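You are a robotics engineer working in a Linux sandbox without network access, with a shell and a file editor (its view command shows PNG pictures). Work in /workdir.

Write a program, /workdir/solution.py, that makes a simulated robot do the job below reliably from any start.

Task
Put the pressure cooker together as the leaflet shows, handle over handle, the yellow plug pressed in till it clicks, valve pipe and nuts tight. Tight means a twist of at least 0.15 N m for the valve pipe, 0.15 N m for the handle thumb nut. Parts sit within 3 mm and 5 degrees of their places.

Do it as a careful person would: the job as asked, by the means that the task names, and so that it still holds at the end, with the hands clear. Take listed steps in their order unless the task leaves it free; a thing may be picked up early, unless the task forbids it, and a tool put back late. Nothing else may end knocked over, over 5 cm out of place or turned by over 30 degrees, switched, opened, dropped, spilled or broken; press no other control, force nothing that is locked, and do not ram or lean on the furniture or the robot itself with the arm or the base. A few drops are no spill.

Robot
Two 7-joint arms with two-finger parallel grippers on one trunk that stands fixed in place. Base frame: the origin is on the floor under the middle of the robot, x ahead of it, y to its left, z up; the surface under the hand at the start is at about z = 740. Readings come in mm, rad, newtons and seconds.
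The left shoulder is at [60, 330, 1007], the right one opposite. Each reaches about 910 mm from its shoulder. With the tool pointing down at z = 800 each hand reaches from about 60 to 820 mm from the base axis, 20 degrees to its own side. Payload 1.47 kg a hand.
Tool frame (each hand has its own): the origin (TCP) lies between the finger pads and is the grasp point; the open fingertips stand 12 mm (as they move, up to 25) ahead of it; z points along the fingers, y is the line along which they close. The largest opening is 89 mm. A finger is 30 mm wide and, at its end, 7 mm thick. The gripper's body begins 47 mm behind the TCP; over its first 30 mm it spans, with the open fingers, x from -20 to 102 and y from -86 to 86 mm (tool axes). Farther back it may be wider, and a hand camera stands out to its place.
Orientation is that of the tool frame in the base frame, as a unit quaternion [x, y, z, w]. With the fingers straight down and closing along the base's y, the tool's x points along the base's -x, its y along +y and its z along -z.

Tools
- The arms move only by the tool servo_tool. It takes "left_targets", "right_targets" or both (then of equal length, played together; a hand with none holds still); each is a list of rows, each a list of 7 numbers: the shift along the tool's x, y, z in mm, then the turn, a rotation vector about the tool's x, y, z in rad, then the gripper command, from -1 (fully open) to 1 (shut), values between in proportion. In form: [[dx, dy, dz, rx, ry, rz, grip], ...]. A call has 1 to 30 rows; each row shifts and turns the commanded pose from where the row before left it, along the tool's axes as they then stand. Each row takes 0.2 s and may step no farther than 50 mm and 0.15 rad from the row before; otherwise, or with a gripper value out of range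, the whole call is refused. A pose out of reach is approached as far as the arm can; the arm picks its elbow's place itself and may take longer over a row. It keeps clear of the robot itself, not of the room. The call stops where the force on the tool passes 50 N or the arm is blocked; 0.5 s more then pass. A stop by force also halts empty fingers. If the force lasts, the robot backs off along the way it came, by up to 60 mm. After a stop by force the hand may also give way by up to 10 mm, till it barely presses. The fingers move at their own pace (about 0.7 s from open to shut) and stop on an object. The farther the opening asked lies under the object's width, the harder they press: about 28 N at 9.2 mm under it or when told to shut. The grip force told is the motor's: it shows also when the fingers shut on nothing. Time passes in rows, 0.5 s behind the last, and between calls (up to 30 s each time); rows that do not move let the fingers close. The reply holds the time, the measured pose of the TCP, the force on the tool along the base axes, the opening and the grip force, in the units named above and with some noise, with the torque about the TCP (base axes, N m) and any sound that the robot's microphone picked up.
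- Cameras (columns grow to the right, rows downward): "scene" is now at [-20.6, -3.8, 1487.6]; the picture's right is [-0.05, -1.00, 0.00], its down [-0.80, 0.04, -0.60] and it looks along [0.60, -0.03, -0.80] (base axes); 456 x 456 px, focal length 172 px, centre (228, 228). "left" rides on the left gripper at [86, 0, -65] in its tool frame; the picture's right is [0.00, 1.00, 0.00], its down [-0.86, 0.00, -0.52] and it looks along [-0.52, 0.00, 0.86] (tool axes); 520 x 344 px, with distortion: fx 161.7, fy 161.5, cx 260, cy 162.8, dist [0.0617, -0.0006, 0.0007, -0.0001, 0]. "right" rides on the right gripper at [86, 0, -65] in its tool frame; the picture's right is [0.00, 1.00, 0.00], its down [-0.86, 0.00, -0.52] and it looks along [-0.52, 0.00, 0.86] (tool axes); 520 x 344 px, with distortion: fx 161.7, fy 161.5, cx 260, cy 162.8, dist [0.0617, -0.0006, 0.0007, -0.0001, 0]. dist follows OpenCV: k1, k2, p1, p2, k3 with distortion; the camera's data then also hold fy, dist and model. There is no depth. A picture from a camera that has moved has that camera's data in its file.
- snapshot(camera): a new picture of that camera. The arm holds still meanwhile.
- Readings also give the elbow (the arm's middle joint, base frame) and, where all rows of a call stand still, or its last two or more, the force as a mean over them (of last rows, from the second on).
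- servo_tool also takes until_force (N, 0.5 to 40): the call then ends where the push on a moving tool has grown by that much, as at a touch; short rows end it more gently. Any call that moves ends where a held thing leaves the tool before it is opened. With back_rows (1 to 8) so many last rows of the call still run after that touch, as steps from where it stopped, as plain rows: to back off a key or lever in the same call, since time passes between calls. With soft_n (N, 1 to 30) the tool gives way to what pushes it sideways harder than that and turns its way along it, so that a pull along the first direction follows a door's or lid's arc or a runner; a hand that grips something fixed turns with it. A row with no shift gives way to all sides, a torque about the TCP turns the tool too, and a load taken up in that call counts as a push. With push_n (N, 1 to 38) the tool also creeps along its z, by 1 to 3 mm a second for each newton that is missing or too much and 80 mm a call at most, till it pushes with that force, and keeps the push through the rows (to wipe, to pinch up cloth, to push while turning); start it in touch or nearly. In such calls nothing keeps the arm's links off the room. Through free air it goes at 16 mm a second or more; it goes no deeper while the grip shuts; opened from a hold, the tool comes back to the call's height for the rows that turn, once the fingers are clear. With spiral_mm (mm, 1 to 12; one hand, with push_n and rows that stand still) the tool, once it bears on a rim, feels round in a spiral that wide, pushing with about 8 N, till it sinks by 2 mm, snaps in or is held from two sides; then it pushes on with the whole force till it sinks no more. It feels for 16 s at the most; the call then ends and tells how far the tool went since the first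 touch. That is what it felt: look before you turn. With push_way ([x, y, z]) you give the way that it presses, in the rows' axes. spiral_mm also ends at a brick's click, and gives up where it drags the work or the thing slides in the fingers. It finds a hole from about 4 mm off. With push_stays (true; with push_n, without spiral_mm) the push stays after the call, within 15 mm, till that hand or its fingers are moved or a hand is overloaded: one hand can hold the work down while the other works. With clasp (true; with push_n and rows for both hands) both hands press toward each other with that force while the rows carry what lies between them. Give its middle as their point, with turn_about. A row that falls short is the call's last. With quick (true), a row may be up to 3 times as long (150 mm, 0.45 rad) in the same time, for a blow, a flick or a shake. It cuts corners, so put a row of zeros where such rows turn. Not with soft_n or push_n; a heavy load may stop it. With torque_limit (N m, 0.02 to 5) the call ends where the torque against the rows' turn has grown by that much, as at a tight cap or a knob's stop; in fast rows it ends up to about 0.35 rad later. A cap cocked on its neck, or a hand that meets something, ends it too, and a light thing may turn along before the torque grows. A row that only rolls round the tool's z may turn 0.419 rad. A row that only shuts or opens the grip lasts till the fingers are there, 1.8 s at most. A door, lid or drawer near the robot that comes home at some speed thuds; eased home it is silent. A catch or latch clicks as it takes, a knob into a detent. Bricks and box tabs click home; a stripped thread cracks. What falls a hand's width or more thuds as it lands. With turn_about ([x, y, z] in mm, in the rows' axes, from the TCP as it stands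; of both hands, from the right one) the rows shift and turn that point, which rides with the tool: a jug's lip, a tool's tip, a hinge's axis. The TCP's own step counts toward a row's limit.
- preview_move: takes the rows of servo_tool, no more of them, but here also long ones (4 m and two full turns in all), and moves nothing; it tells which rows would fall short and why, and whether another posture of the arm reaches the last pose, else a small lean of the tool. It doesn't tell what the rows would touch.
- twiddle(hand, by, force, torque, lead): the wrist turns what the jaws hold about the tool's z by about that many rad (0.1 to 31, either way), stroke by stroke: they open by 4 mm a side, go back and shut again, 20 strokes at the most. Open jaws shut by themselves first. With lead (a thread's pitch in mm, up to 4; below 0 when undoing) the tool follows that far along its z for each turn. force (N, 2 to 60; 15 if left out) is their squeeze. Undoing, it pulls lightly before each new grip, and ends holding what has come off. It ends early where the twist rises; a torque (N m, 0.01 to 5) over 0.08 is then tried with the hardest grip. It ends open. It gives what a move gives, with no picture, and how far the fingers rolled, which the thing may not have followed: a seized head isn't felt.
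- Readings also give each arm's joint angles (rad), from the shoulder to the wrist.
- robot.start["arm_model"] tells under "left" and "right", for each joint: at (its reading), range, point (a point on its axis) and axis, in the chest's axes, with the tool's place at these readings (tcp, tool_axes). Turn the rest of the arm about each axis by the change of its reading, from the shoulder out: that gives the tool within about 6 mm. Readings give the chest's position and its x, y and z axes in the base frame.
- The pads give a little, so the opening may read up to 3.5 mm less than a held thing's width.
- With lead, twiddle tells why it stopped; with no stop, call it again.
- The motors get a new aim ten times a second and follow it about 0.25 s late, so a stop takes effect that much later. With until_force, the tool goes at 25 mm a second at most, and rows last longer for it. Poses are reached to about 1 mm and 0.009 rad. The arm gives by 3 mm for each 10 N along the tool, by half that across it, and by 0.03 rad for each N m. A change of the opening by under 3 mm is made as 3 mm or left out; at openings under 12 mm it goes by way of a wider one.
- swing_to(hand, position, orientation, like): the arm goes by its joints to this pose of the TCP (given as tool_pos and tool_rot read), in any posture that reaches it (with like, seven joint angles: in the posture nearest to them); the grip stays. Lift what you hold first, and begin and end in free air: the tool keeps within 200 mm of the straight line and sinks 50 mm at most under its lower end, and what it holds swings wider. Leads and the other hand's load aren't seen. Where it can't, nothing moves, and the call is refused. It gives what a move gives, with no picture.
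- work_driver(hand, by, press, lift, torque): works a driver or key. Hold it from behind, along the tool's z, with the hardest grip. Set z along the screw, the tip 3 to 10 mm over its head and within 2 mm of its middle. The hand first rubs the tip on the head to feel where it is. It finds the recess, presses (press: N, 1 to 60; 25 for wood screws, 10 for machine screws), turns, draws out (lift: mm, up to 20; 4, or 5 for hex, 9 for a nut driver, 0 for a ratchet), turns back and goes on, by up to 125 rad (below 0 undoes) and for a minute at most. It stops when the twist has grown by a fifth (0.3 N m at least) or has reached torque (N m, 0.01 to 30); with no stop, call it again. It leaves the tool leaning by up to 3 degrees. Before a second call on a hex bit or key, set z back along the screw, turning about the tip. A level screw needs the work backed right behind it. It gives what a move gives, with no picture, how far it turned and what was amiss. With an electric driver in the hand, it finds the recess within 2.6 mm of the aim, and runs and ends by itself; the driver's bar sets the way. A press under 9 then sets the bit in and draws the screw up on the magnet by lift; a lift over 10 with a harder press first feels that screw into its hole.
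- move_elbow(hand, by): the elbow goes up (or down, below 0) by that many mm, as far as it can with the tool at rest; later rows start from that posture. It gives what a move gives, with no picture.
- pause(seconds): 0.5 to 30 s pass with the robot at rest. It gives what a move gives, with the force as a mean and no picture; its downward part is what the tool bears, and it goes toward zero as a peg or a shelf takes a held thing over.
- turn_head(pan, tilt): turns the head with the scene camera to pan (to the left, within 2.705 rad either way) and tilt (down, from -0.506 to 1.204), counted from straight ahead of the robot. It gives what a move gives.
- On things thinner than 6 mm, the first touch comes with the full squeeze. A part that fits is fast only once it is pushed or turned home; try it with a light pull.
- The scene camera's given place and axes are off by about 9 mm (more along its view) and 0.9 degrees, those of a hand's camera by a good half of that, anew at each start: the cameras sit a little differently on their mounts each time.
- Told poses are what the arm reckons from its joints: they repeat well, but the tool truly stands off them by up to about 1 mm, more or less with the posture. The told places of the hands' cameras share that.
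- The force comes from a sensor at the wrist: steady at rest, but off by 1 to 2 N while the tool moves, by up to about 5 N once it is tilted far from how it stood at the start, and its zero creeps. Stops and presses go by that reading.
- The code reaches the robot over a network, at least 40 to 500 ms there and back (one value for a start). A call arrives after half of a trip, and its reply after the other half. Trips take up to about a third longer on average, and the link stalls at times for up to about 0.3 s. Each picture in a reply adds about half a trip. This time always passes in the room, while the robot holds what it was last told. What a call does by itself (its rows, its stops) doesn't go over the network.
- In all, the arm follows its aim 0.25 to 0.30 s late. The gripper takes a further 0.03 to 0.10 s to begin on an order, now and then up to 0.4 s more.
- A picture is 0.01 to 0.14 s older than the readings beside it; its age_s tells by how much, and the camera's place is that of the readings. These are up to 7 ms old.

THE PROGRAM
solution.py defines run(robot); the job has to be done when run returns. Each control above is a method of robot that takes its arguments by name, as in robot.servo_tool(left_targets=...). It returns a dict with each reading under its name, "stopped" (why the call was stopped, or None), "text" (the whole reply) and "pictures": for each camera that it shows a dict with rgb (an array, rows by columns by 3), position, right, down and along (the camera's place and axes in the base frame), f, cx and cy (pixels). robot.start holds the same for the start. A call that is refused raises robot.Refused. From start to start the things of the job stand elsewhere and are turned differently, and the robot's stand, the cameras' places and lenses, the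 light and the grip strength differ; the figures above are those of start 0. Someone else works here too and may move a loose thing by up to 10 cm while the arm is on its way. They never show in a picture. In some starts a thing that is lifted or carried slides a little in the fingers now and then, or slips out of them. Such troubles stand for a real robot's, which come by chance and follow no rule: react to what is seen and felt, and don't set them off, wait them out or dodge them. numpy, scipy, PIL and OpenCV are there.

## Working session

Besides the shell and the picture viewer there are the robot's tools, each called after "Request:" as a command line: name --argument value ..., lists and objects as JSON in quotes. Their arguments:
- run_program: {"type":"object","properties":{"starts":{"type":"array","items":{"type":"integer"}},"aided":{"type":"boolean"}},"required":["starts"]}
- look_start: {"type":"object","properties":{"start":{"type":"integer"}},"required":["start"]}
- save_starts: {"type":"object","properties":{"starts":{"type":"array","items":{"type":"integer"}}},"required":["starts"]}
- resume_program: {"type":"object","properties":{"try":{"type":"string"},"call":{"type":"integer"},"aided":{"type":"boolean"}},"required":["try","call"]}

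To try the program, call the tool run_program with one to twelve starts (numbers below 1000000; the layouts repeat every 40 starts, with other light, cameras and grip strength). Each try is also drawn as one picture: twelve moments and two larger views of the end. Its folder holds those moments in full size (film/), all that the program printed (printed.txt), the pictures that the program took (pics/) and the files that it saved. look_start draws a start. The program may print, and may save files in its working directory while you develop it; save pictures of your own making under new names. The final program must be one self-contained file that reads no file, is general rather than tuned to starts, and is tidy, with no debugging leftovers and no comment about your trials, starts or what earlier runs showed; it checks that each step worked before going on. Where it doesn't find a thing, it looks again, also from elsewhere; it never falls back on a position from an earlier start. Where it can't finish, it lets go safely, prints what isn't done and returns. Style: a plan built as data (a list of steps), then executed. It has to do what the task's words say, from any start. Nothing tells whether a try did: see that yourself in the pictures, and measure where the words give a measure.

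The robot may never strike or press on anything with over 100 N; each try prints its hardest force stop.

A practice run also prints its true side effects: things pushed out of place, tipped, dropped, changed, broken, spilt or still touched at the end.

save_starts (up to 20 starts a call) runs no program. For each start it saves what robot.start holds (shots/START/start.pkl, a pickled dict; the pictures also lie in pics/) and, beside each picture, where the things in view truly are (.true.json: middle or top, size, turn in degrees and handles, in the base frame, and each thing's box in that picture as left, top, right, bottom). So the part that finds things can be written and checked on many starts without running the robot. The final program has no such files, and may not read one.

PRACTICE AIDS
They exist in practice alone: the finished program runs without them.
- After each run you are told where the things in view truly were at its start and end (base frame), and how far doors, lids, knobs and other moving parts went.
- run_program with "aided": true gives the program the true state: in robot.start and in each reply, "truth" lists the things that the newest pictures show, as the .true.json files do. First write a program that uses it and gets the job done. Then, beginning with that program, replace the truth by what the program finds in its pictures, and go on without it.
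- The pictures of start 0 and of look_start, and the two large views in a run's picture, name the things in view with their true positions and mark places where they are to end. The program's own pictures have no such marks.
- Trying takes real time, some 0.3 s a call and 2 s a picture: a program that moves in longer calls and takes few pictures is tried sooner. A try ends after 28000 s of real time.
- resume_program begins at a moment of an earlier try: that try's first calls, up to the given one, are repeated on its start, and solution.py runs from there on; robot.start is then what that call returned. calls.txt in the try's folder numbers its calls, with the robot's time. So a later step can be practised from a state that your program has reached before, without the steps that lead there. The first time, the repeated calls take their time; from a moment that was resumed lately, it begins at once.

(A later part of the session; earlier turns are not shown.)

```bash
cd /workdir && ls && wc -l src/*.py && cat build.sh && cat tmp/x0.py && cat src/dbg.py
```

```text
__pycache__
build.sh
dev.py
lg.sh
lib0.py
mont.py
pics
runs
shots
solution.py
src
start0
tmp
truthlib.py
vis0.py
    86 src/a_head.py
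   233 src/b_solids.py
   184 src/c_view.py
    72 src/d_ring.py
   107 src/dbg.py
   217 src/e_find.py
   186 src/m_arm.py
   276 src/n_bench.py
   288 src/o_hands.py
   398 src/p_steps.py
    49 src/z_plan.py
  2096 total
#!/bin/bash
# usage: build.sh [test file]
cd /workdir; cat src/[a-z]_*.py > solution.py; if [ -n "$1" ]; then cat src/dbg.py "$1" >> solution.py; fi; python3 -m py_compile solution.py



# ======================================================= development only
import os, pickle, re, time, functools, traceback
np.set_printoptions(precision=1,suppress=True,linewidth=200)
SHORT={'small pressure cooker pot':'pot','lid gasket':'gasket','small pressure cooker lid':'lid','valve washer':'washer','valve weight':'weight','lid handle':'handle','safety plug':'plug','valve pipe':'pipe','handle thumb nut':'nut'}
LOG=open('log.txt','w'); STATE={'n':0,'job':None,'depth':0,'truth':[]}
def log(*a):
    j=STATE['job']; t=j.arms['left'].readings.get('t',0) if j else 0
    print(f"{t:6.1f}"+' '*(1+STATE['depth']),*a,file=LOG,flush=True)
def pp(P): return f"{P.p.round(1).tolist()} y{np.degrees(P.yaw):.1f} t{np.degrees(P.tilt):.0f}"
def show(v):
    if isinstance(v,Pose): return pp(v)
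    if isinstance(v,Arm): return v.side
    if isinstance(v,Thing): return v.kind.name+' '+pp(v.pose)
    if isinstance(v,Kind): return v.name
    if isinstance(v,View): return f"#{getattr(v,'n','?')}"
    if type(v).__name__=='Seat': return 'seat '+v.kind.name
    if isinstance(v,list) and len(v)>1: return '[..]'
    if isinstance(v,(tuple,list)): return '('+', '.join(map(show,v))+')'
    if isinstance(v,(float,np.floating)): return f"{v:.2f}"
    if isinstance(v,dict): return 'reply'
    return str(v)
def trace(cls,*names):
    for name in names:
        if not hasattr(cls,name): continue
        def make(f,name):
            @functools.wraps(f)
            def g(self,*a,**k):
                log('>',name,*map(show,a)); STATE['depth']+=1
                try: r=f(self,*a,**k)
                except Exception as e:
                    STATE['depth']-=1; log('!',name,repr(e)); raise
                STATE['depth']-=1
                if r is not None: log('<',name,show(r))
                return r
            return g
        setattr(cls,name,make(getattr(cls,name),name))
def _look(self):
    self.call('pause',seconds=0.5); r=self.robot.snapshot(camera=self.side); p=dict(r['pictures'][self.side]); STATE['n']+=1; n=STATE['n']
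    p.update(opening=self.opening,tool=(self.tool.p,self.tool.R),mount=self.mount,side=self.side)
    j=STATE['job']; p['things']=[(t.kind.name,t.pose.p,t.pose.R,[tuple(s) for s in t.mounted]) for t in j.things]; p['fitted']=[k.name for k in j.fitted]
    p['load']=j.load and (j.load.thing.kind.name,j.load.held.p,j.load.held.R); p['joints']=self.read('joint angles')
    p['where']=[f.name for f in traceback.extract_stack() if f.name not in('g','_look','run','_run')][-4:]
    pickle.dump((p,r.get('truth')),open(f'v{n:03d}.pkl','wb')); STATE['truth']=r.get('truth') or []
    v=View(p,self.mount,self.side,self.opening); v.n=n
    near=[f"{SHORT[t['name']]}{[int(c) for c in t['centre']]}y{t['yaw']:.0f}t{t['tilt']:.0f}" for t in STATE['truth'] if t['name'] in SHORT and norm(vec(*t['centre'])-self.tool.p)<120]
    log(f'look #{n}',self.side,pp(self.tool),'w',self.opening,'|',' '.join(near).replace(', ',','))
    return v
Arm.look=_look
_call=Arm.call
def _logged(self,name,**o):
    r=_call(self,name,**o); opts={k:v for k,v in o.items() if 'targets' not in k} if name!='swing_to' else 'swung'
    if name!='pause' and (opts or any(f.name=='tighten' for f in traceback.extract_stack()[-8:]) and self.grip>.9 or r['stopped'] or r.get('heard') or STATE.get('grip')!=(self.side,self.grip)):
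        log('.',self.side,opts,self.tool.p,'F',self.read('force'),'Tz',self.read('wrist_torque')[2],'w',self.opening,(r['stopped'] or '')[:70],('HEARD '+str(r['heard'])) if r.get('heard') else '')
    STATE['grip']=(self.side,self.grip)
    return r
Arm.call=_logged
_fit=fit
def fit(*a,**k):
    r=_fit(*a,**k)
    if traceback.extract_stack(limit=2)[0].name not in('spot_handle','<listcomp>','rated','spot_tilt','note_slide'): log('fit',pp(r[0]),f'share {r[1]:.2f}')
    return r
_fit_ring=fit_ring
def fit_ring(*a,**k):
    r=_fit_ring(*a,**k); log('fit_ring',pp(r[0]),f'{np.degrees(r[0].tilt):.1f}',f'misfit {r[1]:.2f}'); return r
_small=small_parts
def small_parts(*a,**k):
    r=_small(*a,**k); log('small',' '.join(f"{t.kind.name}{t.middle.round(1).tolist()}t{np.degrees(t.pose.tilt):.0f}" for t in r)); return r
_identify=identify
def identify(*a):
    r=_identify(*a); log('identify',show(r),r.middle); return r
_coverage=coverage
def coverage(*a,**k):
    r=_coverage(*a,**k)
    if a[1] is not POT: log(f'coverage {r:.2f}')
    return r
trace(Job,'survey','find','gauge','take','make_room','insert','sight','recover','feel_top','tighten','run_down','hold_handles','nudge_gasket','line_up','drag','lay_down','bears','lid_is_askew','mend_lid','back_off','is_upturned','hand_over')
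trace(Arm,'swing')
_spot_turn=spot_turn
def spot_turn(*a,**k):
    r=_spot_turn(*a,**k); log(f'spot_turn {np.degrees(r[0].yaw):.0f} score {r[1]:.2f}'); return r
_init=Job.__init__
def _job(self,robot): _init(self,robot); STATE['job']=self
Job.__init__=_job
ALL_SEATS=[PLUG_SEAT,WASHER_SEAT,PIPE_SEAT,WEIGHT_SEAT,HANDLE_SEAT,*NUT_SEATS,RIM_SEAT]
def _step(name,f):
    def g(job,*a):
        log('=====',name); STATE['depth']=0
        pickle.dump(dict(things=[(t.kind.name,t.pose.p,t.pose.R,[tuple(s) for s in t.mounted]) for t in job.things],fitted=[k.name for k in job.fitted],mounts={s:a.mount for s,a in job.arms.items()},begun=[ALL_SEATS.index(s) for s in job.begun],t=job.arms['left'].readings.get('t',0)),open((lambda f: f+'.again'*os.path.exists(f))(f"state_{[s[0] for s in PLAN].index(name)+STATE.get('first',0)}.pkl"),'wb'))
        try: return f(job,*a)
        except Exception as e:
            log('!!!!!',name,repr(e)); raise
    return g
PLAN[:]=[(s[0],_step(s[0],s[1]),*s[2:]) for s in PLAN]
def resume(folder,index):
    """continue from the saved state before plan step index"""
    st=pickle.load(open(f'/workdir/runs/{folder}/state_{index}.pkl','rb')); del PLAN[:index]; STATE['first']=index
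    kinds={k.name:k for k in (*TRAYS,RESTS,POT,GASKET,LID,HANDLE,*SMALL)}
    def _job(self,robot):
        if 'left_tool_pos' not in robot.start: robot.start.update(robot.pause(seconds=.5))
        _init(self,robot); STATE['job']=self
        self.things=[Thing(kinds[n],Pose(p,R),tuple((Tube if len(s)==5 else Box)(*s) for s in m)) for n,p,R,m in st['things']]
        self.fitted=[kinds[n] for n in st['fitted']]; self.begun={ALL_SEATS[i] for i in st['begun']}
        if LID in self.fitted: self.begun.add(RIM_SEAT); self.lid_home=next(Pose(p,R) for n,p,R,m in pickle.load(open(f'/workdir/runs/{folder}/state_4.pkl','rb'))['things'] if n=='lid')
        for s,a in self.arms.items(): a.mount=st['mounts'][s]; a.grip=float(np.clip(1-2*a.opening/88.8,-1,1))
    Job.__init__=_job
```

```bash
cd /workdir && cat src/o_hands.py
```

```text
# ---------------------------------------------------------------- taking things up and setting them down

HOVER = 32.0
PECKS = 24
OVER_RIM = TABLE + TRAY_RIM + 1.3
MEETING = vec(470, 0, 1130)
HEAD_DOWN = -0.35  # the upward part of a part's axis below which it has to be turned first
SPOTS = np.array([(x, y, 0) for x, y in product(np.arange(-4, 4.1, 0.2), repeat=2)])

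Grip = namedtuple("Grip", "pose opening width")
Load = namedtuple("Load", "arm thing grip held")


def tips_at(p, axes, width):
    """The tool pose with these axes that has the middle of the fingertips at p, when they hold this width."""
    return Pose(p - axes[:, 2] * tip_length(width), axes)


def ready_grips(thing):
    """Grips on a small part from which it can be set on its seat: they leave its lower end free."""
    kind, axis = thing.kind, thing.pose.R[:, 2]
    if axis[2] < HEAD_DOWN:
        return []
    if is_lying(thing):
        lean = rad(8)
        tips = thing.pose @ (Z * (kind.hold + FINGER)) + unit(Z - axis * axis[2]) * (FINGER * np.sin(lean) - kind.body.outer)
        poses = [tips_at(tips, pointing_down(heading(-axis), np.arcsin(axis[2]) - lean), kind.width)]
    else:
        poses = [tips_at(thing.pose @ (Z * kind.hold), pointing_down(yaw), kind.width) for yaw in degrees(0, 345, 15)]
    return [Grip(pose, kind.width + room, kind.width) for pose in poses for room in (16, 9)]


def laying_axes(thing, grip):
    """The tool's axes for laying the part down from this grip: as it was or, if it was head down, nearly on its side."""
    if thing.pose.R[2, 2] > HEAD_DOWN:
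        return grip.pose.R
    x, _, z = grip.pose.R.T @ thing.pose.R[:, 2]
    lean = np.arctan(z / (x or 1e-9))
    return pointing_down(0, lean - rad(16) * (lean > rad(45)))


def spare_grips(thing, rim_way):
    """Grips on a small part that are only good for laying it elsewhere: leaning, off-centre, or over the tray's rim."""
    kind, lying, grips = thing.kind, is_lying(thing), []
    centre = thing.pose @ (Z * (kind.body.low + kind.body.high) / 2)
    floor = (thing.pose @ wireframe(kind.solids))[:, 2].min()
    for turned, lean, cant, side, z in product(degrees(0, 330, 90 if lying else 30), degrees(-24, 24, 12),
                                               degrees(-20, 20, 20) if lying else [0], (-10, 0, 10), (floor, OVER_RIM)):
        axes = pointing_down((heading(thing.pose.R[:, 2]) if lying else rim_way) + turned, lean) @ turn(X * cant)
        endwise = lying and abs(np.sin(turned)) > 0.5
        width, p = (kind.height, thing.middle) if endwise else (kind.width, centre)
        aside = vec(p[0], p[1], z + FINGER * abs(np.sin(lean))) + side * unit(axes[:, 0] * (1, 1, 0))
        tips = aside + Z * (width / 2 + 12) * abs(np.sin(cant))
        tips += axes[:, 1] * ((p - tips) @ axes[:, 1])
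        deep = (tips - centre) @ axes[:, 2] > 0.7
        if side * lean >= 0 and deep and not (endwise and (cant or kind is PIPE)):
            grips.append(Grip(tips_at(tips, axes, width), width + 10, width))
    return [grip for grip in grips if -0.45 < laying_axes(thing, grip)[2, 0] < 0.8]


class Hands(Bench):
    """The bench, with ways to take things up and to set them down."""

    def grip_merit(self, arm, thing, grip):
        on_stand = thing.kind is WASHER and thing.pose.p[2] > TABLE + TRAY_FLOOR + 1
        if on_stand and abs(np.sin(2 * (grip.pose.yaw - self.one(RESTS).pose.yaw))) > 0.28:
            return -1  # the fingers would ride up on the stand's corners
        merit = self.fitness(arm, grip.pose, grip.opening, thing)
        if merit > 0 and not on_stand:
            merit = min(merit, self.fitness(arm, grip.pose, grip.width, thing) + 1)
        return merit if merit < 0 else (min(merit, 6) + 0.2 * min(grip.opening - grip.width, 16)
                                        + 1 + np.cos(grip.pose.yaw) + 20 * (1 - grip.pose.R[2, 2]))

    def grip_for(self, arm, thing, grips, move):
        """The grip that has most room both where the thing lies and where the move takes it."""
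        def merit(grip):
            there = self.fitness(arm, move @ grip.pose, grip.opening, thing)
            return min(self.grip_merit(arm, thing, grip), 2 * there) * (1 + 0.001 * there)

        return best(grips, merit, f"there is no room to take the {thing.kind.name}")

    def still_there(self, view, thing, within):
        if thing.kind in SMALL and thing.pose.R[2, 2] > -0.9:
            return coverage(view, thing.kind, thing.pose) > 0.5
        return self.track(view, Thing(thing.kind, thing.pose, thing.mounted)) < within

    def take(self, arm, thing, grip):
        """Close the hand on the thing. Returns the thing's pose in the tool frame."""
        arm.set_opening(grip.opening)
        self.travel(arm, grip.pose.shifted(Z * HOVER))
        if not self.still_there(arm.look(), thing, max(4.5, 0.3 * (grip.opening - grip.width))):
            raise Trouble(f"the {thing.kind.name} is no longer where it was seen")
        arm.touch(-Z * (HOVER - 3), 5, 5)
        if arm.tool.p[2] > grip.pose.p[2] + 6:
            self.barred.append(grip.pose)
            raise Trouble(f"the fingers met something on their way to the {thing.kind.name}")
        arm.settle(grip.pose.shifted(Z * 3), 0.4 if thing.kind in SMALL else 1.0)
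        if is_lying(thing) or thing.kind is WASHER:
            arm.touch(-Z * 6, 3)  # down to the floor, or past the washer's underside
        else:
            arm.touch(-Z * 3, 4)
        arm.set_opening(0)
        if abs(arm.opening - grip.width) > 2.5:
            self.barred.append(grip.pose)
            raise Trouble(f"the fingers missed the {thing.kind.name}")
        held = arm.tool.inverse() @ thing.pose
        return held.shifted((grip.pose.inverse() @ thing.pose).p[1] * Y - held.p[1] * Y)

    def pick(self, arm, thing, grip):
        """Take the thing and lift it clear."""
        self.load = Load(arm, thing, grip, self.take(arm, thing, grip))
        self.things.remove(thing)
        arm.move(arm.aim.shifted(Z * 25), step=10)
        self.check_load()

    def is_held(self):
        return self.load.arm.opening > self.load.grip.width - 2.5

    def check_load(self):
        if not self.is_held():
            raise Trouble(f"the {self.load.thing.kind.name} slipped out of the fingers")

    def note_slide(self, view):
        """Correct how a large thing sits in the fingers, where the view shows that it has slid."""
        arm, thing, grip, held = self.load
        tool, pads, pts = arm.tool, Z * 18, wireframe(thing.solids)
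        starts = [tool @ Pose(pads + Z * z, turn(Y * angle)) @ Pose(-pads) @ held
                  for z, angle in product((0, 4, 8), (0, -0.08, 0.08))]
        fits = [fit([view], thing.solids, start, IN_FINGERS, (3, 2, 1.3), axes=tool.R, pivot=held.inverse() @ pads)
                for start in starts]
        pose, share = max(fits, key=lambda found: found[1] + 0.04 * (found is fits[0]))
        if share > 0.5 and norm(pose @ pts - tool @ held @ pts, axis=1).max() > 4:
            self.load = Load(arm, thing, grip, tool.inverse() @ pose)

    def carry(self, pose, to):
        """Bring what is held to pose, over the thing to, and see that both are as they should be."""
        arm, thing, grip, held = self.load
        self.travel(arm, pose @ held.inverse())
        self.check_load()
        view = arm.look()
        if thing.kind in (LID, HANDLE):
            self.note_slide(view)
        view.covers.append((thing.solids, pose))
        if thing.kind is not LID and not self.still_there(view, to, 9):
            raise Trouble(f"the {to.kind.name} is no longer where it was seen")

    def let_go(self, arm, opening):
        self.load = None
        arm.set_opening(opening)
        arm.move(arm.aim.shifted(Z * 30), step=15)

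    def lay_down(self, pose):
        """Set what is held down at pose."""
        arm, thing, grip, held = self.load
        self.travel(arm, (pose @ held.inverse()).shifted(Z * 15))
        arm.touch(-Z * 20, 3)
        self.things.append(Thing(thing.kind, pose, thing.mounted))
        self.let_go(arm, grip.opening)

    def hand_over(self, held):
        """Pass what is held to the other hand, which comes from the opposite side and is to have it at the pose held."""
        giver, thing, grip, _ = self.load
        taker = self.other_arm(giver)
        self.travel(giver, Pose(MEETING, pointing_down(taker.sense * np.pi / 2, np.pi / 2)))
        self.note_slide(giver.look())
        goal = giver.tool @ self.load.held @ held.inverse()
        taker.set_opening(grip.opening + 14)
        self.travel(taker, goal @ Pose(-Z * 200), alone=False)
        taker.move(goal @ Pose(-Z * 45))
        if taker.touch(goal.p - taker.aim.p, 6, 5):
            raise Trouble(f"the fingers met something on their way to the {thing.kind.name}")
        taker.set_opening(0)
        if abs(taker.opening - grip.width) > 2.5:
            raise Trouble(f"the fingers missed the {thing.kind.name}")
        self.load = Load(taker, thing, grip, held)
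        giver.set_opening(grip.opening + 14)
        giver.move(giver.aim @ Pose(-Z * 200))
        self.park(giver)

    def drag(self, thing, grips, goal):
        """Slide the thing to goal, by the best of the grips, which are given in its own frame."""
        start = thing.pose
        angle = wrap(goal.yaw - start.yaw)
        angles = [angle] + [angle - np.sign(angle) * 2 * np.pi] * (abs(angle) > 2.4)

        def way(angle, count):
            return [upright(start.p + share * (goal.p - start.p), start.yaw + share * angle)
                    for share in np.linspace(0, 1, count)]

        def merit(option):
            arm, grip, angle = option
            poses = [pose @ grip.pose for pose in way(angle, 9)]
            rolls = np.unwrap([arm.roll(pose) for pose in poses])
            room = min(20 * (MOST_ROLL - np.abs(rolls).max()), *(arm.slack(pose.shifted(Z * HOVER)) / 3 for pose in poses))
            return room if room < 0 else min(room, 12) + 6 * (grip.width > 20) + (arm is self.arms["right"])

        arm, grip, angle = best(list(product(self.arms.values(), grips, angles)), merit, f"the {thing.kind.name} is out of reach")
        self.take(arm, thing, grip._replace(pose=start @ grip.pose))
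        held = thing.pose.inverse() @ arm.aim
        arm.follow([pose @ held for pose in way(angle, int(max(apart(goal.p, start.p) / 10, abs(angle) / 0.06)) + 3)])
        end = arm.tool @ held.inverse()
        thing.pose = upright((*end.p[:2], start.p[2]), end.yaw)
        self.let_go(arm, grip.opening)

    def free_grips(self, arm, thing, grips):
        """Those of the grips that have room and have not failed before, the roomiest first."""
        merits = np.array([-1 if self.is_barred(grip.pose) else self.grip_merit(arm, thing, grip) for grip in grips])
        return [grips[k] for k in np.argsort(-merits) if merits[k] > 0]

    def laying_place(self, arm, thing, grip):
        """The pose in which to lay a small part down from this grip, so that a ready grip has room; or None."""
        tray, held = self.one(TRAYS[0]).pose, grip.pose.inverse() @ thing.pose
        rest = resting(thing.kind, laying_axes(thing, grip) @ held.R)
        poses = [upright(tray @ vec(x, y, TRAY_FLOOR), yaw) @ rest
                 for x, y, yaw in product(range(-120, 71, 38), (-66, -22, 22, 66), degrees(0, 330, 30))]

        def merit(pose):
            laid, tool = Thing(thing.kind, pose), pose @ held.inverse()
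            ready = min(ready_grips(laid), key=lambda ready: abs(arm.roll(ready.pose)))
            if (max(abs(arm.roll(ready.pose)) + 0.5, abs(arm.roll(tool))) > MOST_ROLL
                    or any(apart(other.middle, laid.middle) < 45 for other in self.all_of(*SMALL) if other is not thing)):
                return -1
            room = min(self.fitness(arm, tool, grip.opening, thing), self.fitness(arm, ready.pose, ready.opening, thing))
            return room * (2 - abs(arm.roll(ready.pose)) / 3 - apart(laid.middle, thing.middle) / 1000)

        pose = max(poses, key=merit)
        return pose if merit(pose) > 0 else None

    def make_room(self, arm, thing):
        """Shift the part or, where the fingers do not get at it, one of its neighbours."""
        near = [other for other in self.all_of(*SMALL) if apart(other.middle, thing.middle) < 75]
        for other in sorted(near, key=lambda other: apart(other.middle, thing.middle)):
            other = other if other is thing else self.inspect(arm, other)
            for grip in self.free_grips(arm, other, spare_grips(other, self.one(TRAYS[0]).pose.yaw))[:3] if other else ():
                pose = self.laying_place(arm, other, grip)
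                if pose:
                    self.pick(arm, other, grip)
                    return self.lay_down(pose)
        self.barred.clear()
        raise Trouble(f"the fingers do not get at the {thing.kind.name}")

    def fetch(self, kind):
        """Take up a small part of this kind."""
        for _ in range(6):
            thing = self.find(kind)
            arm = self.nearest_arm(thing.middle)
            grips = self.free_grips(arm, thing, ready_grips(thing))
            if grips:
                return self.pick(arm, thing, grips[0])
            self.make_room(arm, thing)
        raise Trouble(f"the {kind.name} could not be taken up")

    def insert(self, pose, seat):
        """Lower what is held to pose, trying the likeliest spots round about till it has entered the seat.

        A part that has slid in the fingers meets the seat's mouth sooner, so the highest contact marks the mouth.
        """
        arm, goal = self.load.arm, pose @ self.load.held.inverse()
        contacts, mouth, height = [], seat.mouth, seat.mouth + 6
        for _ in range(PECKS):
            odds = np.exp(-norm(SPOTS, axis=1))
            for miss in (off for off in contacts if off[2] >= mouth - seat.entry):
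                odds *= 1 - 0.95 * np.exp(-(norm(SPOTS[:, :2] - miss[:2], axis=1) / seat.play) ** 4)
            arm.settle(goal.shifted(SPOTS[odds.argmax()] + Z * height), 0.3)
            arm.touch(-Z * (height + 3), seat.push)
            self.check_load()
            off = arm.tool.p - goal.p
            if off[2] < mouth - seat.entry:
                return off[2]
            contacts.append(off)
            mouth = max(mouth, off[2] - 1)
            height = max(off[2] + 5, mouth + 2.5)
            arm.move(arm.aim.shifted(Z * (height - off[2])))
        raise Trouble(f"the {seat.kind.name} did not go on its seat")

    def back_off(self):
        """Put back what is held, and bring both hands into free air."""
        for arm in self.arms.values():
            arm.aim = arm.tool
        if self.load and self.is_held() and not self.load.arm.touch(Z * 20, 12, 4):
            self.lay_down(self.load.thing.pose)
        self.load = None
        for arm in self.arms.values():
            if arm.grip > 0.9:
                arm.set_opening(min(arm.opening + 12, FULL_OPENING))
            if arm.aim.p[2] < 960:
                arm.approach(arm.aim.shifted(Z * 50 - arm.aim.R[:, 2] * 30 * (arm.aim.R[2, 2] < -0.5)), step=20)
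```

```bash
cd /workdir && cat src/p_steps.py src/z_plan.py
```

```text
# ---------------------------------------------------------------- the steps

# Where a part goes: its origin in the frame of what takes it; how high over that it first meets the mark
# (the solids that take it); how far it must then sink to have entered, under what push and with what play.
Seat = namedtuple("Seat", "kind x z mouth entry push play mark", defaults=((),))
RIM_SEAT = Seat(LID, 0, LID_SEAT, 12, 9, 5, 2.0)
PLUG_SEAT = Seat(PLUG, SOCKET_X, SOCKET_TOP - 8, 8, 2.5, 7, 0.8, LID.solids[4:5])
WASHER_SEAT = Seat(WASHER, 0, BOSS_TOP, 11.4, 4, 3, 0.55, LID.solids[2:4])
PIPE_SEAT = Seat(PIPE, 0, BOSS_TOP + 3, 8.4, 1.8, 3, 0.7, LID.solids[2:4])
WEIGHT_SEAT = Seat(WEIGHT, 0, BOSS_TOP + 16.7, 15.6, 10, 3, 0.7, (PIPE.body.moved(0, BOSS_TOP + 3),))
HANDLE_SEAT = Seat(HANDLE, 0, BRACKET_TOP, 25, 19, 4, 0.7)
NUT_SEATS = [Seat(NUT, x, BRACKET_TOP + TAB_TOP, 13, 1.2, 2.5, 0.7) for x in STUDS_X]
HANDLE_WAY = rad(120)
STROKE = 4.2
TIGHT = 0.21
# How the left hand keeps the lid from turning: the fingertips' x and z on the lid, the wrist's lean, and the opening.
# The thin bracket is only straddled, since it would creep in a pinch and lift the lid.
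BY_BRACKET, BY_HANDLES = (125, 5, rad(20), 29.5), (218, -3, rad(35), 0)


class Job(Hands):
    """The steps of the leaflet. Each looks first, so that it can be tried again after a mishap."""

    def __init__(self, robot):
        super().__init__(robot)
        self.begun = set()
        self.lid_home = None

    def get_bearings(self):
        """Find the things on the table, and gauge the right camera at the gasket."""
        for shift in STATION_SHIFTS:
            self.survey(shift)
            if len(self.all_of(POT, GASKET, LID)) == 3:
                gasket = self.one(GASKET)
                gasket.pose = Pose(self.gauge(self.arms["right"], gasket.pose.p))
                return
        raise Trouble("pot, lid and gasket were not all found")

    def pot_merit(self, goal):
        """How well both hands can work at the pot and beside it, once it is drawn to goal."""
        start = self.one(POT).pose.p
        trays = [Box(-165, 165, -120, 120, -1, 1).gap(tray.pose.inverse() @ goal.p[None])[0] - 84
                 for tray in self.all_of(*TRAYS)]
        room = trays + [min(apart(thing.middle, goal.p) - 135, from_path(thing.middle, start, goal.p) - 100)
                        for thing in self.all_of(*SMALL) if apart(thing.middle, start) > 95]
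        room += [apart(thing.middle, goal @ (X * 220)) - 110 for thing in self.all_of(HANDLE)]
        room += [self.arms[side].slack(Pose(goal @ vec(x, 0, 240), pointing_down(np.pi)))
                 for side, x in (("left", 0), ("right", STUDS_X[1]))]
        return -1 if min(trays) < 3 else 500 - norm(np.minimum(np.array(room) - 25, 0)) - 0.04 * abs(goal.p[1] + 20)

    def stand_pot(self):
        """Draw the pot to where both hands reach all of it."""
        x = max(540, self.one(TRAYS[0]).pose.p[0] - 105)
        grips = [Grip(Pose((185, 0, 128), pointing_down(yaw)), 60, 27.5) for yaw in (0, np.pi)]
        grips += [Grip(upright(np.zeros(3), at) @ Pose((87, 0, 127), pointing_down(yaw)), 50, 14.3)
                  for at in degrees(30, 330, 15) for yaw in (np.pi / 2, -np.pi / 2)]
        for _ in range(4):
            pot = self.find(POT)
            goal = best([upright((x, y, TABLE), HANDLE_WAY) for y in range(-160, 141, 10)], self.pot_merit, "no room for the pot")
            if (abs(pot.pose.p[0] - x) < 15 and abs(wrap(goal.yaw - pot.pose.yaw)) < rad(12)
                    and self.pot_merit(pot.pose) > self.pot_merit(goal) - 8):
                return
            self.drag(pot, grips, goal)
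        raise Trouble("the pot did not come to its place")

    def lay_gasket(self):
        """Lay the gasket round the pot's lip, and again if it has come to lie askew."""
        arm = self.arms["right"]
        for _ in range(4):
            pot, gasket = self.find(POT), self.find(GASKET)
            seat = Pose(pot.pose.p + Z * FLANGE)
            if apart(gasket.pose.p, seat.p) < 3.5 and abs(gasket.pose.p[2] - seat.p[2]) < 2 and gasket.pose.tilt < rad(1.5):
                self.fitted.append(GASKET)
                pot.mounted = (GASKET.body.moved(0, FLANGE),)
                return
            move = seat.shifted(Z * 20) @ gasket.pose.inverse()
            grips = [Grip(gasket.pose @ upright(Z * z, at) @ tips_at(X * 89.6, pointing_down(yaw), 8.3), 30, 8.3)
                     for z in (0.5, 2.5) for at in degrees(0, 345, 15) for yaw in (np.pi / 2, -np.pi / 2)]
            self.pick(arm, gasket, self.grip_for(arm, gasket, grips, move))
            self.carry(seat.shifted(Z * 35), pot)
            arm.settle(seat.shifted(Z * 12) @ self.load.held.inverse())
            arm.touch(-Z * 14, 3)
            self.let_go(arm, 20)
            self.put(GASKET, seat)
        raise Trouble("the gasket does not lie in its place")

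    def gauge_left(self):
        self.gauge(self.arms["left"], self.one(POT).pose.p + Z * FLANGE)
        self.survey()

    def pick_lid(self, arm, lid, goal):
        """Take the lid by its boss, so that it can be set down at goal."""
        grips = [Grip(lid.pose @ tips_at(Z * 23, pointing_down(yaw), 27.9), 56, 27.9) for yaw in degrees(0, 345, 15)]
        self.pick(arm, lid, self.grip_for(arm, lid, grips, goal @ lid.pose.inverse()))

    def note_lid_left(self):
        """Note the lid where it has left the fingers: on the pot, if that stands under it."""
        arm, lid, _, held = self.load
        pose, pot = arm.tool @ held, self.one(POT).pose
        on_pot = apart(pose.p, pot.p) < 50
        self.things.append(Thing(LID, upright(pot.p + Z * LID_SEAT if on_pot else self.on_floor(pose.p), pose.yaw), lid.mounted))
        if on_pot:
            self.fitted.append(LID)
            self.begun.add(RIM_SEAT)

    def set_lid(self):
        arm = self.arms["left"]
        if LID not in self.fitted:
            pot = self.find(POT, arm)
            lid = self.find(LID, arm)
            seat, self.lid_home = pot.pose.shifted(Z * LID_SEAT), lid.pose
            self.pick_lid(arm, lid, seat)
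            self.carry(seat.shifted(Z * 36), pot)
            self.insert(seat, RIM_SEAT)
            self.note_lid_left()
            self.let_go(arm, 56)

    def lid_is_askew(self):
        """Look at the lid from three sides. Tells whether it rides on the pot's lip."""
        arm, lid = self.arms["left"], self.one(LID)
        pose, share = spot_tilt(self.look_round(arm, lid.pose.p + Z * 15), lid)
        if share < 0.35 or (pose.tilt < rad(2.5) and pose.p[2] < TABLE + LID_SEAT + 2.5):
            return False
        lid.pose = pose
        return True

    def mend_lid(self):
        """Where the lid has come askew, lift it off, put pot and gasket right, and set it on again."""
        if LID in self.fitted and self.lid_is_askew():
            arm, lid = self.arms["left"], self.one(LID)
            home = upright(self.lid_home.p, lid.pose.yaw)
            self.fitted.remove(LID)
            self.pick_lid(arm, lid, home)
            self.lay_down(home)
            self.fitted.remove(GASKET)
            self.one(POT).mounted = ()
        if GASKET not in self.fitted:
            self.survey()
            self.stand_pot()
            self.lay_gasket()
        if LID not in self.fitted:
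            self.set_lid()
            self.line_up()

    def recover(self):
        """Back off after a mishap, and see that it has not upset the lid."""
        if self.load and self.load.thing.kind is LID and not self.is_held():
            self.note_lid_left()
        self.back_off()
        if RIM_SEAT in self.begun:
            self.mend_lid()

    def find_pot_handle(self, arm):
        """See which way the pot's handle points under the lid, from other sides if need be."""
        pot = self.one(POT)
        for side in (None, *(pot.pose.yaw + degrees(0, 270, 90))):
            if side is not None:
                self.look_over(arm, pot.pose.p + Z * LIP + 55 * toward(side), 215, side + np.pi / 2)
            pose, score = spot_turn(self.view, pot, pot.pose, self.covers(pot), 0.03)
            if score > 0.21:
                pot.pose = fit([self.view], POT.solids[2:], pose, vec(0, 0, 0, 0, 0, 0.1), covers=self.covers(pot))[0]
                return pot.pose.yaw
        raise Trouble("the pot's handle does not show")

    def line_up(self, within=rad(2.5)):
        """Turn the lid till its bracket stands over the pot's handle."""
        arm = self.arms["right"]
        grips = [Grip(tips_at(vec(122, 0, 10), pointing_down(yaw), 26), 46, 26) for yaw in (0, np.pi)]
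        for _ in range(4):
            lid = self.find(LID, arm)
            yaw = self.find_pot_handle(arm)
            if abs(wrap(yaw - lid.pose.yaw)) < within:
                return
            self.drag(lid, grips, upright(lid.pose.p, yaw))
        raise Trouble("the lid did not come round")

    def sight(self, arm, seat):
        """Look down on the seat. Returns the pose that the part is to have there."""
        lid = self.one(LID)
        at = vec(np.mean(STUDS_X) if seat is HANDLE_SEAT else seat.x, 0, seat.z + seat.mouth)
        for _ in range(2):
            view = self.look_across(arm, lid, lid.pose @ at, 135)
            if self.track(view, lid, True) < 15:
                pose = lid.pose
                if seat.mark:
                    pose = fit([view], seat.mark, pose, LEVEL, (1.5, 1.2), [(lid.solids, pose)])[0]
                return pose @ Pose((seat.x, 0, seat.z))
            self.find(LID, arm)
        raise Trouble(f"the seat of the {seat.kind.name} does not show")

    def bears(self, seat):
        """Whether the part shows on its seat, once it has been brought there."""
        if seat not in self.begun:
            return False
        lid = self.find(LID, self.arms["right"])
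        return coverage(self.view, seat.kind, lid.pose @ Pose((seat.x, 0, seat.z))) > 0.5

    def mount(self, seat):
        lid, solids = self.one(LID), tuple(solid.moved(seat.x, seat.z) for solid in seat.kind.solids)
        if solids[0] not in lid.mounted:
            lid.mounted += solids
            self.fitted.append(seat.kind)

    def place(self, seat, roll=None):
        """Fetch a small part and set it on its seat, at about this roll of the wrist. Returns the arm, still holding it."""
        kind = seat.kind
        p = self.sight(self.arms["right"], seat).p
        self.fetch(kind)
        arm, held = self.load.arm, self.load.held

        def merit(pose):
            goal = pose @ held.inverse()
            room = self.fitness(arm, goal.shifted(Z * (seat.mouth + 10)), kind.width + 12)
            if goal.R[2, 2] > -0.8:
                return room if room < 0 else room + 1 + np.cos(arm.roll(goal))
            return room if room < 0 else room + 1 + np.cos(goal.yaw if roll is None else arm.roll(goal) - roll)

        pose = best([upright(p, yaw) for yaw in degrees(0, 350, 10)], merit, f"there is no room to set the {kind.name} down")
        self.carry(pose.shifted(Z * (seat.mouth + 14)), self.one(LID))
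        self.begun.add(seat)
        self.insert(pose, seat)
        return arm

    def put_on(self, seat):
        if not self.bears(seat):
            self.let_go(self.place(seat), seat.kind.width + 12)
            if not self.bears(seat):
                raise Trouble(f"the {seat.kind.name} is not on its seat")
        self.mount(seat)

    def feel_top(self, arm, pose, kind):
        """Set the shut fingers on top of the part that should be at pose. Returns by how much it stands higher."""
        tops = [tips_at(pose @ (Z * kind.height), pointing_down(pose.yaw + side * np.pi / 2), 0) for side in (1, -1)]
        top = min(tops, key=lambda top: abs(arm.roll(top)))
        arm.set_opening(0)
        self.travel(arm, top.shifted(Z * 14))
        arm.settle(arm.aim, 0.6)
        arm.touch(-Z * 21, 4)
        return arm.tool.p[2] - top.p[2]

    def press_home(self, seat):
        """Press the part till it clicks."""
        arm = self.arms["right"]
        proud = self.feel_top(arm, self.sight(arm, seat), seat.kind) - arm.tool.p[2]
        arm.follow([arm.aim] * 12, push_n=37)
        arm.ease()
        proud += arm.tool.p[2]
        self.let_go(arm, 40)
        if abs(proud) > (2.5 if arm.clicks else 1):
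            raise Trouble(f"the {seat.kind.name} is not home")

    def hold_handles(self, x, z, lean, opening):
        """Close the left hand round the lid's bracket or the handles, with the wrist leaning outward."""
        arm = self.arms["left"]
        pose = self.one(LID).pose @ tips_at(vec(x, 0, z), pointing_down(np.pi, -lean), 27)
        arm.set_opening(FULL_OPENING)
        arm.move(pose @ Pose(-Z * 130), pose @ Pose(-Z * 65))
        if arm.touch(pose.p - arm.aim.p, 6, 5):
            raise Trouble("the fingers met something on their way to the handles")
        arm.set_opening(opening)
        if abs(arm.opening - max(opening, 27)) > 2.5:
            raise Trouble("the fingers missed the handles")

    def leave_handles(self):
        arm = self.arms["left"]
        arm.set_opening(60)
        arm.move(arm.aim @ Pose(-Z * 100))
        self.park(arm)

    def screw_grip(self, seat, p, yaw=None):
        """The right hand's pose on a threaded part at p; where no yaw is given, rolled back for a full stroke."""
        yaw = self.arms["right"].bearing(p) + np.pi + STROKE / 2 if yaw is None else yaw
        return tips_at(vec(*p[:2], TABLE + LID_SEAT + seat.z + seat.kind.body.low + 3), pointing_down(yaw), seat.kind.width)

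    def take_hold(self, seat, grip):
        arm = self.arms["right"]
        arm.settle(grip, 0.7)
        arm.set_opening(0)
        if abs(arm.opening - seat.kind.width) > 2.5:
            if 3 < arm.opening < 10:
                self.begun.remove(seat)  # the fingers hold the bare thread
            raise Trouble(f"the fingers missed the {seat.kind.name} on its thread")

    def stroke(self, seat, push):
        """Turn the part in the fingers as far as the wrist goes, and let go. Tells whether the twist rose on the way."""
        arm = self.arms["right"]
        risen = arm.spin(STROKE / 2 - arm.roll(arm.aim), 0.2, torque_limit=0.08, push_n=push)["stopped"]
        arm.ease()
        arm.set_opening(seat.kind.width + 9)
        return bool(risen)

    def run_down(self, seat, push):
        """Look where the part is and give it up to three strokes. Tells whether the twist has risen."""
        arm, risen = self.arms["right"], False
        grip = self.screw_grip(seat, self.sight(arm, seat).p)
        arm.set_opening(seat.kind.width + 9)
        self.travel(arm, grip.shifted(Z * 35))
        for _ in range(3):
            if not risen:
                arm.spin(-STROKE / 2 - arm.roll(arm.aim), 0.4)
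                self.take_hold(seat, grip)
                risen = self.stroke(seat, push)
        arm.move(arm.aim.shifted(Z * 35))
        return risen

    def tighten(self, seat, hold):
        """Turn the part in small steps while the left hand holds the cooker. Tells whether the wrist feels it tight."""
        arm, tight = self.arms["right"], False
        pose = self.sight(arm, seat)
        grip = self.screw_grip(seat, pose.p, pose.yaw + 0.25)
        self.travel(arm, grip.shifted(Z * 35))
        self.hold_handles(*hold)
        for _ in range(3):
            if not tight:
                arm.move(grip)
                rest = arm.twist()
                self.take_hold(seat, grip)
                tight = any(arm.creep(0.08) - rest > TIGHT for _ in range(6))
                arm.set_opening(seat.kind.width + 9)
        self.leave_handles()
        arm.move(arm.aim.shifted(Z * 35))
        return tight

    def screw_on(self, seat, push, hold):
        """Set the part on its thread, turn it down and tighten it."""
        kind = seat.kind
        if seat not in self.begun:
            arm = self.place(seat, -STROKE / 2)
            if arm.side == "right" and arm.tool.R[2, 2] < -0.99:
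                self.stroke(seat, push)
            self.let_go(arm, kind.width + 9)
        else:
            self.line_up(rad(6))
        if not any(self.run_down(seat, push) and self.tighten(seat, hold) for _ in range(8)):
            raise Trouble(f"the {kind.name} did not get tight")
        arm = self.arms["right"]
        proud = self.feel_top(arm, self.sight(arm, seat), kind)
        self.let_go(arm, 40)
        if abs(proud) > 2.5:
            raise Trouble(f"the {kind.name} is not down on its seat")
        self.mount(seat)

    def is_upturned(self, handle):
        """Feel for the step between the handle's tab and its bar, which its underside lacks."""
        arm, heights = self.nearest_arm(handle.middle), []
        for x in (138, 164):
            heights.append(self.feel_top(arm, handle.pose @ Pose(X * x), HANDLE))
            arm.move(arm.aim.shifted(Z * 18))
        if heights[1] < -5:
            raise Trouble("the handle is no longer where it was seen")
        return heights[1] - heights[0] < 2.5

    def turn_over(self, handle):
        """Pass the upturned handle from hand to hand, and lay it on the other tray the right way up."""
        giver = self.nearest_arm(handle.middle)
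        taker = self.other_arm(giver)
        grips = [Grip(handle.pose @ tips_at(vec(x, 0, z), pointing_down(yaw), 27), 46, 27)
                 for x, z, yaw in product((185, 210), (4, 9.8), (0, np.pi))]
        grip = self.grip_for(giver, handle, grips, Pose())
        held = tips_at(vec(122, 0, 2), handle.pose.R.T @ grip.pose.R, 27).inverse()
        tray = self.one(TRAYS[taker.side == "left"]).pose
        homes = [tray @ upright((x, y, TRAY_FLOOR), yaw) @ Pose(-X * 158)
                 for x, y, yaw in product(range(-100, 101, 25), range(-75, 76, 25), degrees(0, 270, 90))]

        def merit(home):
            room = [separation(HANDLE.solids, home, other.solids, other.pose) / 2 for other in self.all_of(*TRAYS, RESTS, *SMALL)]
            return min(*room, 2 * self.fitness(taker, home @ held.inverse(), grip.opening))

        home = best(homes, merit, "there is no room to lay the handle down")
        handle.pose = handle.pose @ Pose(Z * HANDLE.height, turn(X * np.pi))
        self.pick(giver, handle, grip)
        self.hand_over(held)
        handle.pose = home
        self.lay_down(home)

    def set_handle(self):
        if not self.bears(HANDLE_SEAT):
            handle = self.find(HANDLE)
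            if self.is_upturned(handle):
                self.turn_over(handle)
            arm = self.nearest_arm(self.one(HANDLE).middle)
            pose = self.sight(arm, HANDLE_SEAT)
            handle = self.find(HANDLE)
            grips = [Grip(handle.pose @ tips_at(vec(x, 0, z), pointing_down(yaw), 27.5), 46, 27.5)
                     for x, z in ((122, 2), (145, 2), (168, 2), (168, 9.8)) for yaw in (0, np.pi)]
            self.pick(arm, handle, self.grip_for(arm, handle, grips, pose.shifted(Z * 20) @ handle.pose.inverse()))
            self.carry(pose.shifted(Z * 42), self.one(LID))
            self.begun.add(HANDLE_SEAT)
            self.insert(pose, HANDLE_SEAT)
            self.let_go(arm, 46)
            if not self.bears(HANDLE_SEAT):
                raise Trouble("the handle is not on its seat")
        self.mount(HANDLE_SEAT)

    def clear_hands(self):
        for arm in self.arms.values():
            self.park(arm)

# ---------------------------------------------------------------- the plan

PLAN = [
    ("find the things", Job.get_bearings),
    ("stand the pot within reach", Job.stand_pot),
    ("lay the gasket on the pot", Job.lay_gasket),
    ("gauge the left camera", Job.gauge_left),
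    ("set the lid on", Job.set_lid),
    ("turn the lid's bracket over the pot's handle", Job.line_up),
    ("set the plug in its socket", Job.put_on, PLUG_SEAT),
    ("press the plug home", Job.press_home, PLUG_SEAT),
    ("put the washer on", Job.put_on, WASHER_SEAT),
    ("screw the valve pipe tight", Job.screw_on, PIPE_SEAT, 8, BY_BRACKET),
    ("see that the lid still sits true", Job.mend_lid),
    ("turn the lid back over the pot's handle", Job.line_up),
    ("put the weight on", Job.put_on, WEIGHT_SEAT),
    ("put the lid handle on", Job.set_handle),
    ("screw the inner thumb nut tight", Job.screw_on, NUT_SEATS[0], 3, BY_HANDLES),
    ("screw the outer thumb nut tight", Job.screw_on, NUT_SEATS[1], 2, BY_HANDLES),
    ("see that the weight is still on", Job.put_on, WEIGHT_SEAT),
    ("see that handle stands over handle", Job.line_up),
    ("take the hands away", Job.clear_hands),
]
TRIES = 6


def attempt(job, name, action, *details):
    """Carry out one step; after a mishap, back off and try again. Tells whether it is done."""
    for tried in range(TRIES):
        try:
            if tried:
                job.recover()
            action(job, *details)
            return True
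        except Trouble as trouble:
            print(f"{name}: {trouble}")
    return False


def run(robot):
    job = Job(robot)
    for index, step in enumerate(PLAN):
        if not attempt(job, *step):
            attempt(job, "let go", Job.back_off)
            attempt(job, *PLAN[-1])
            print("Not done:", "; ".join(name for name, *_ in PLAN[index:-1]))
            return
    print("The pressure cooker is put together.")
```

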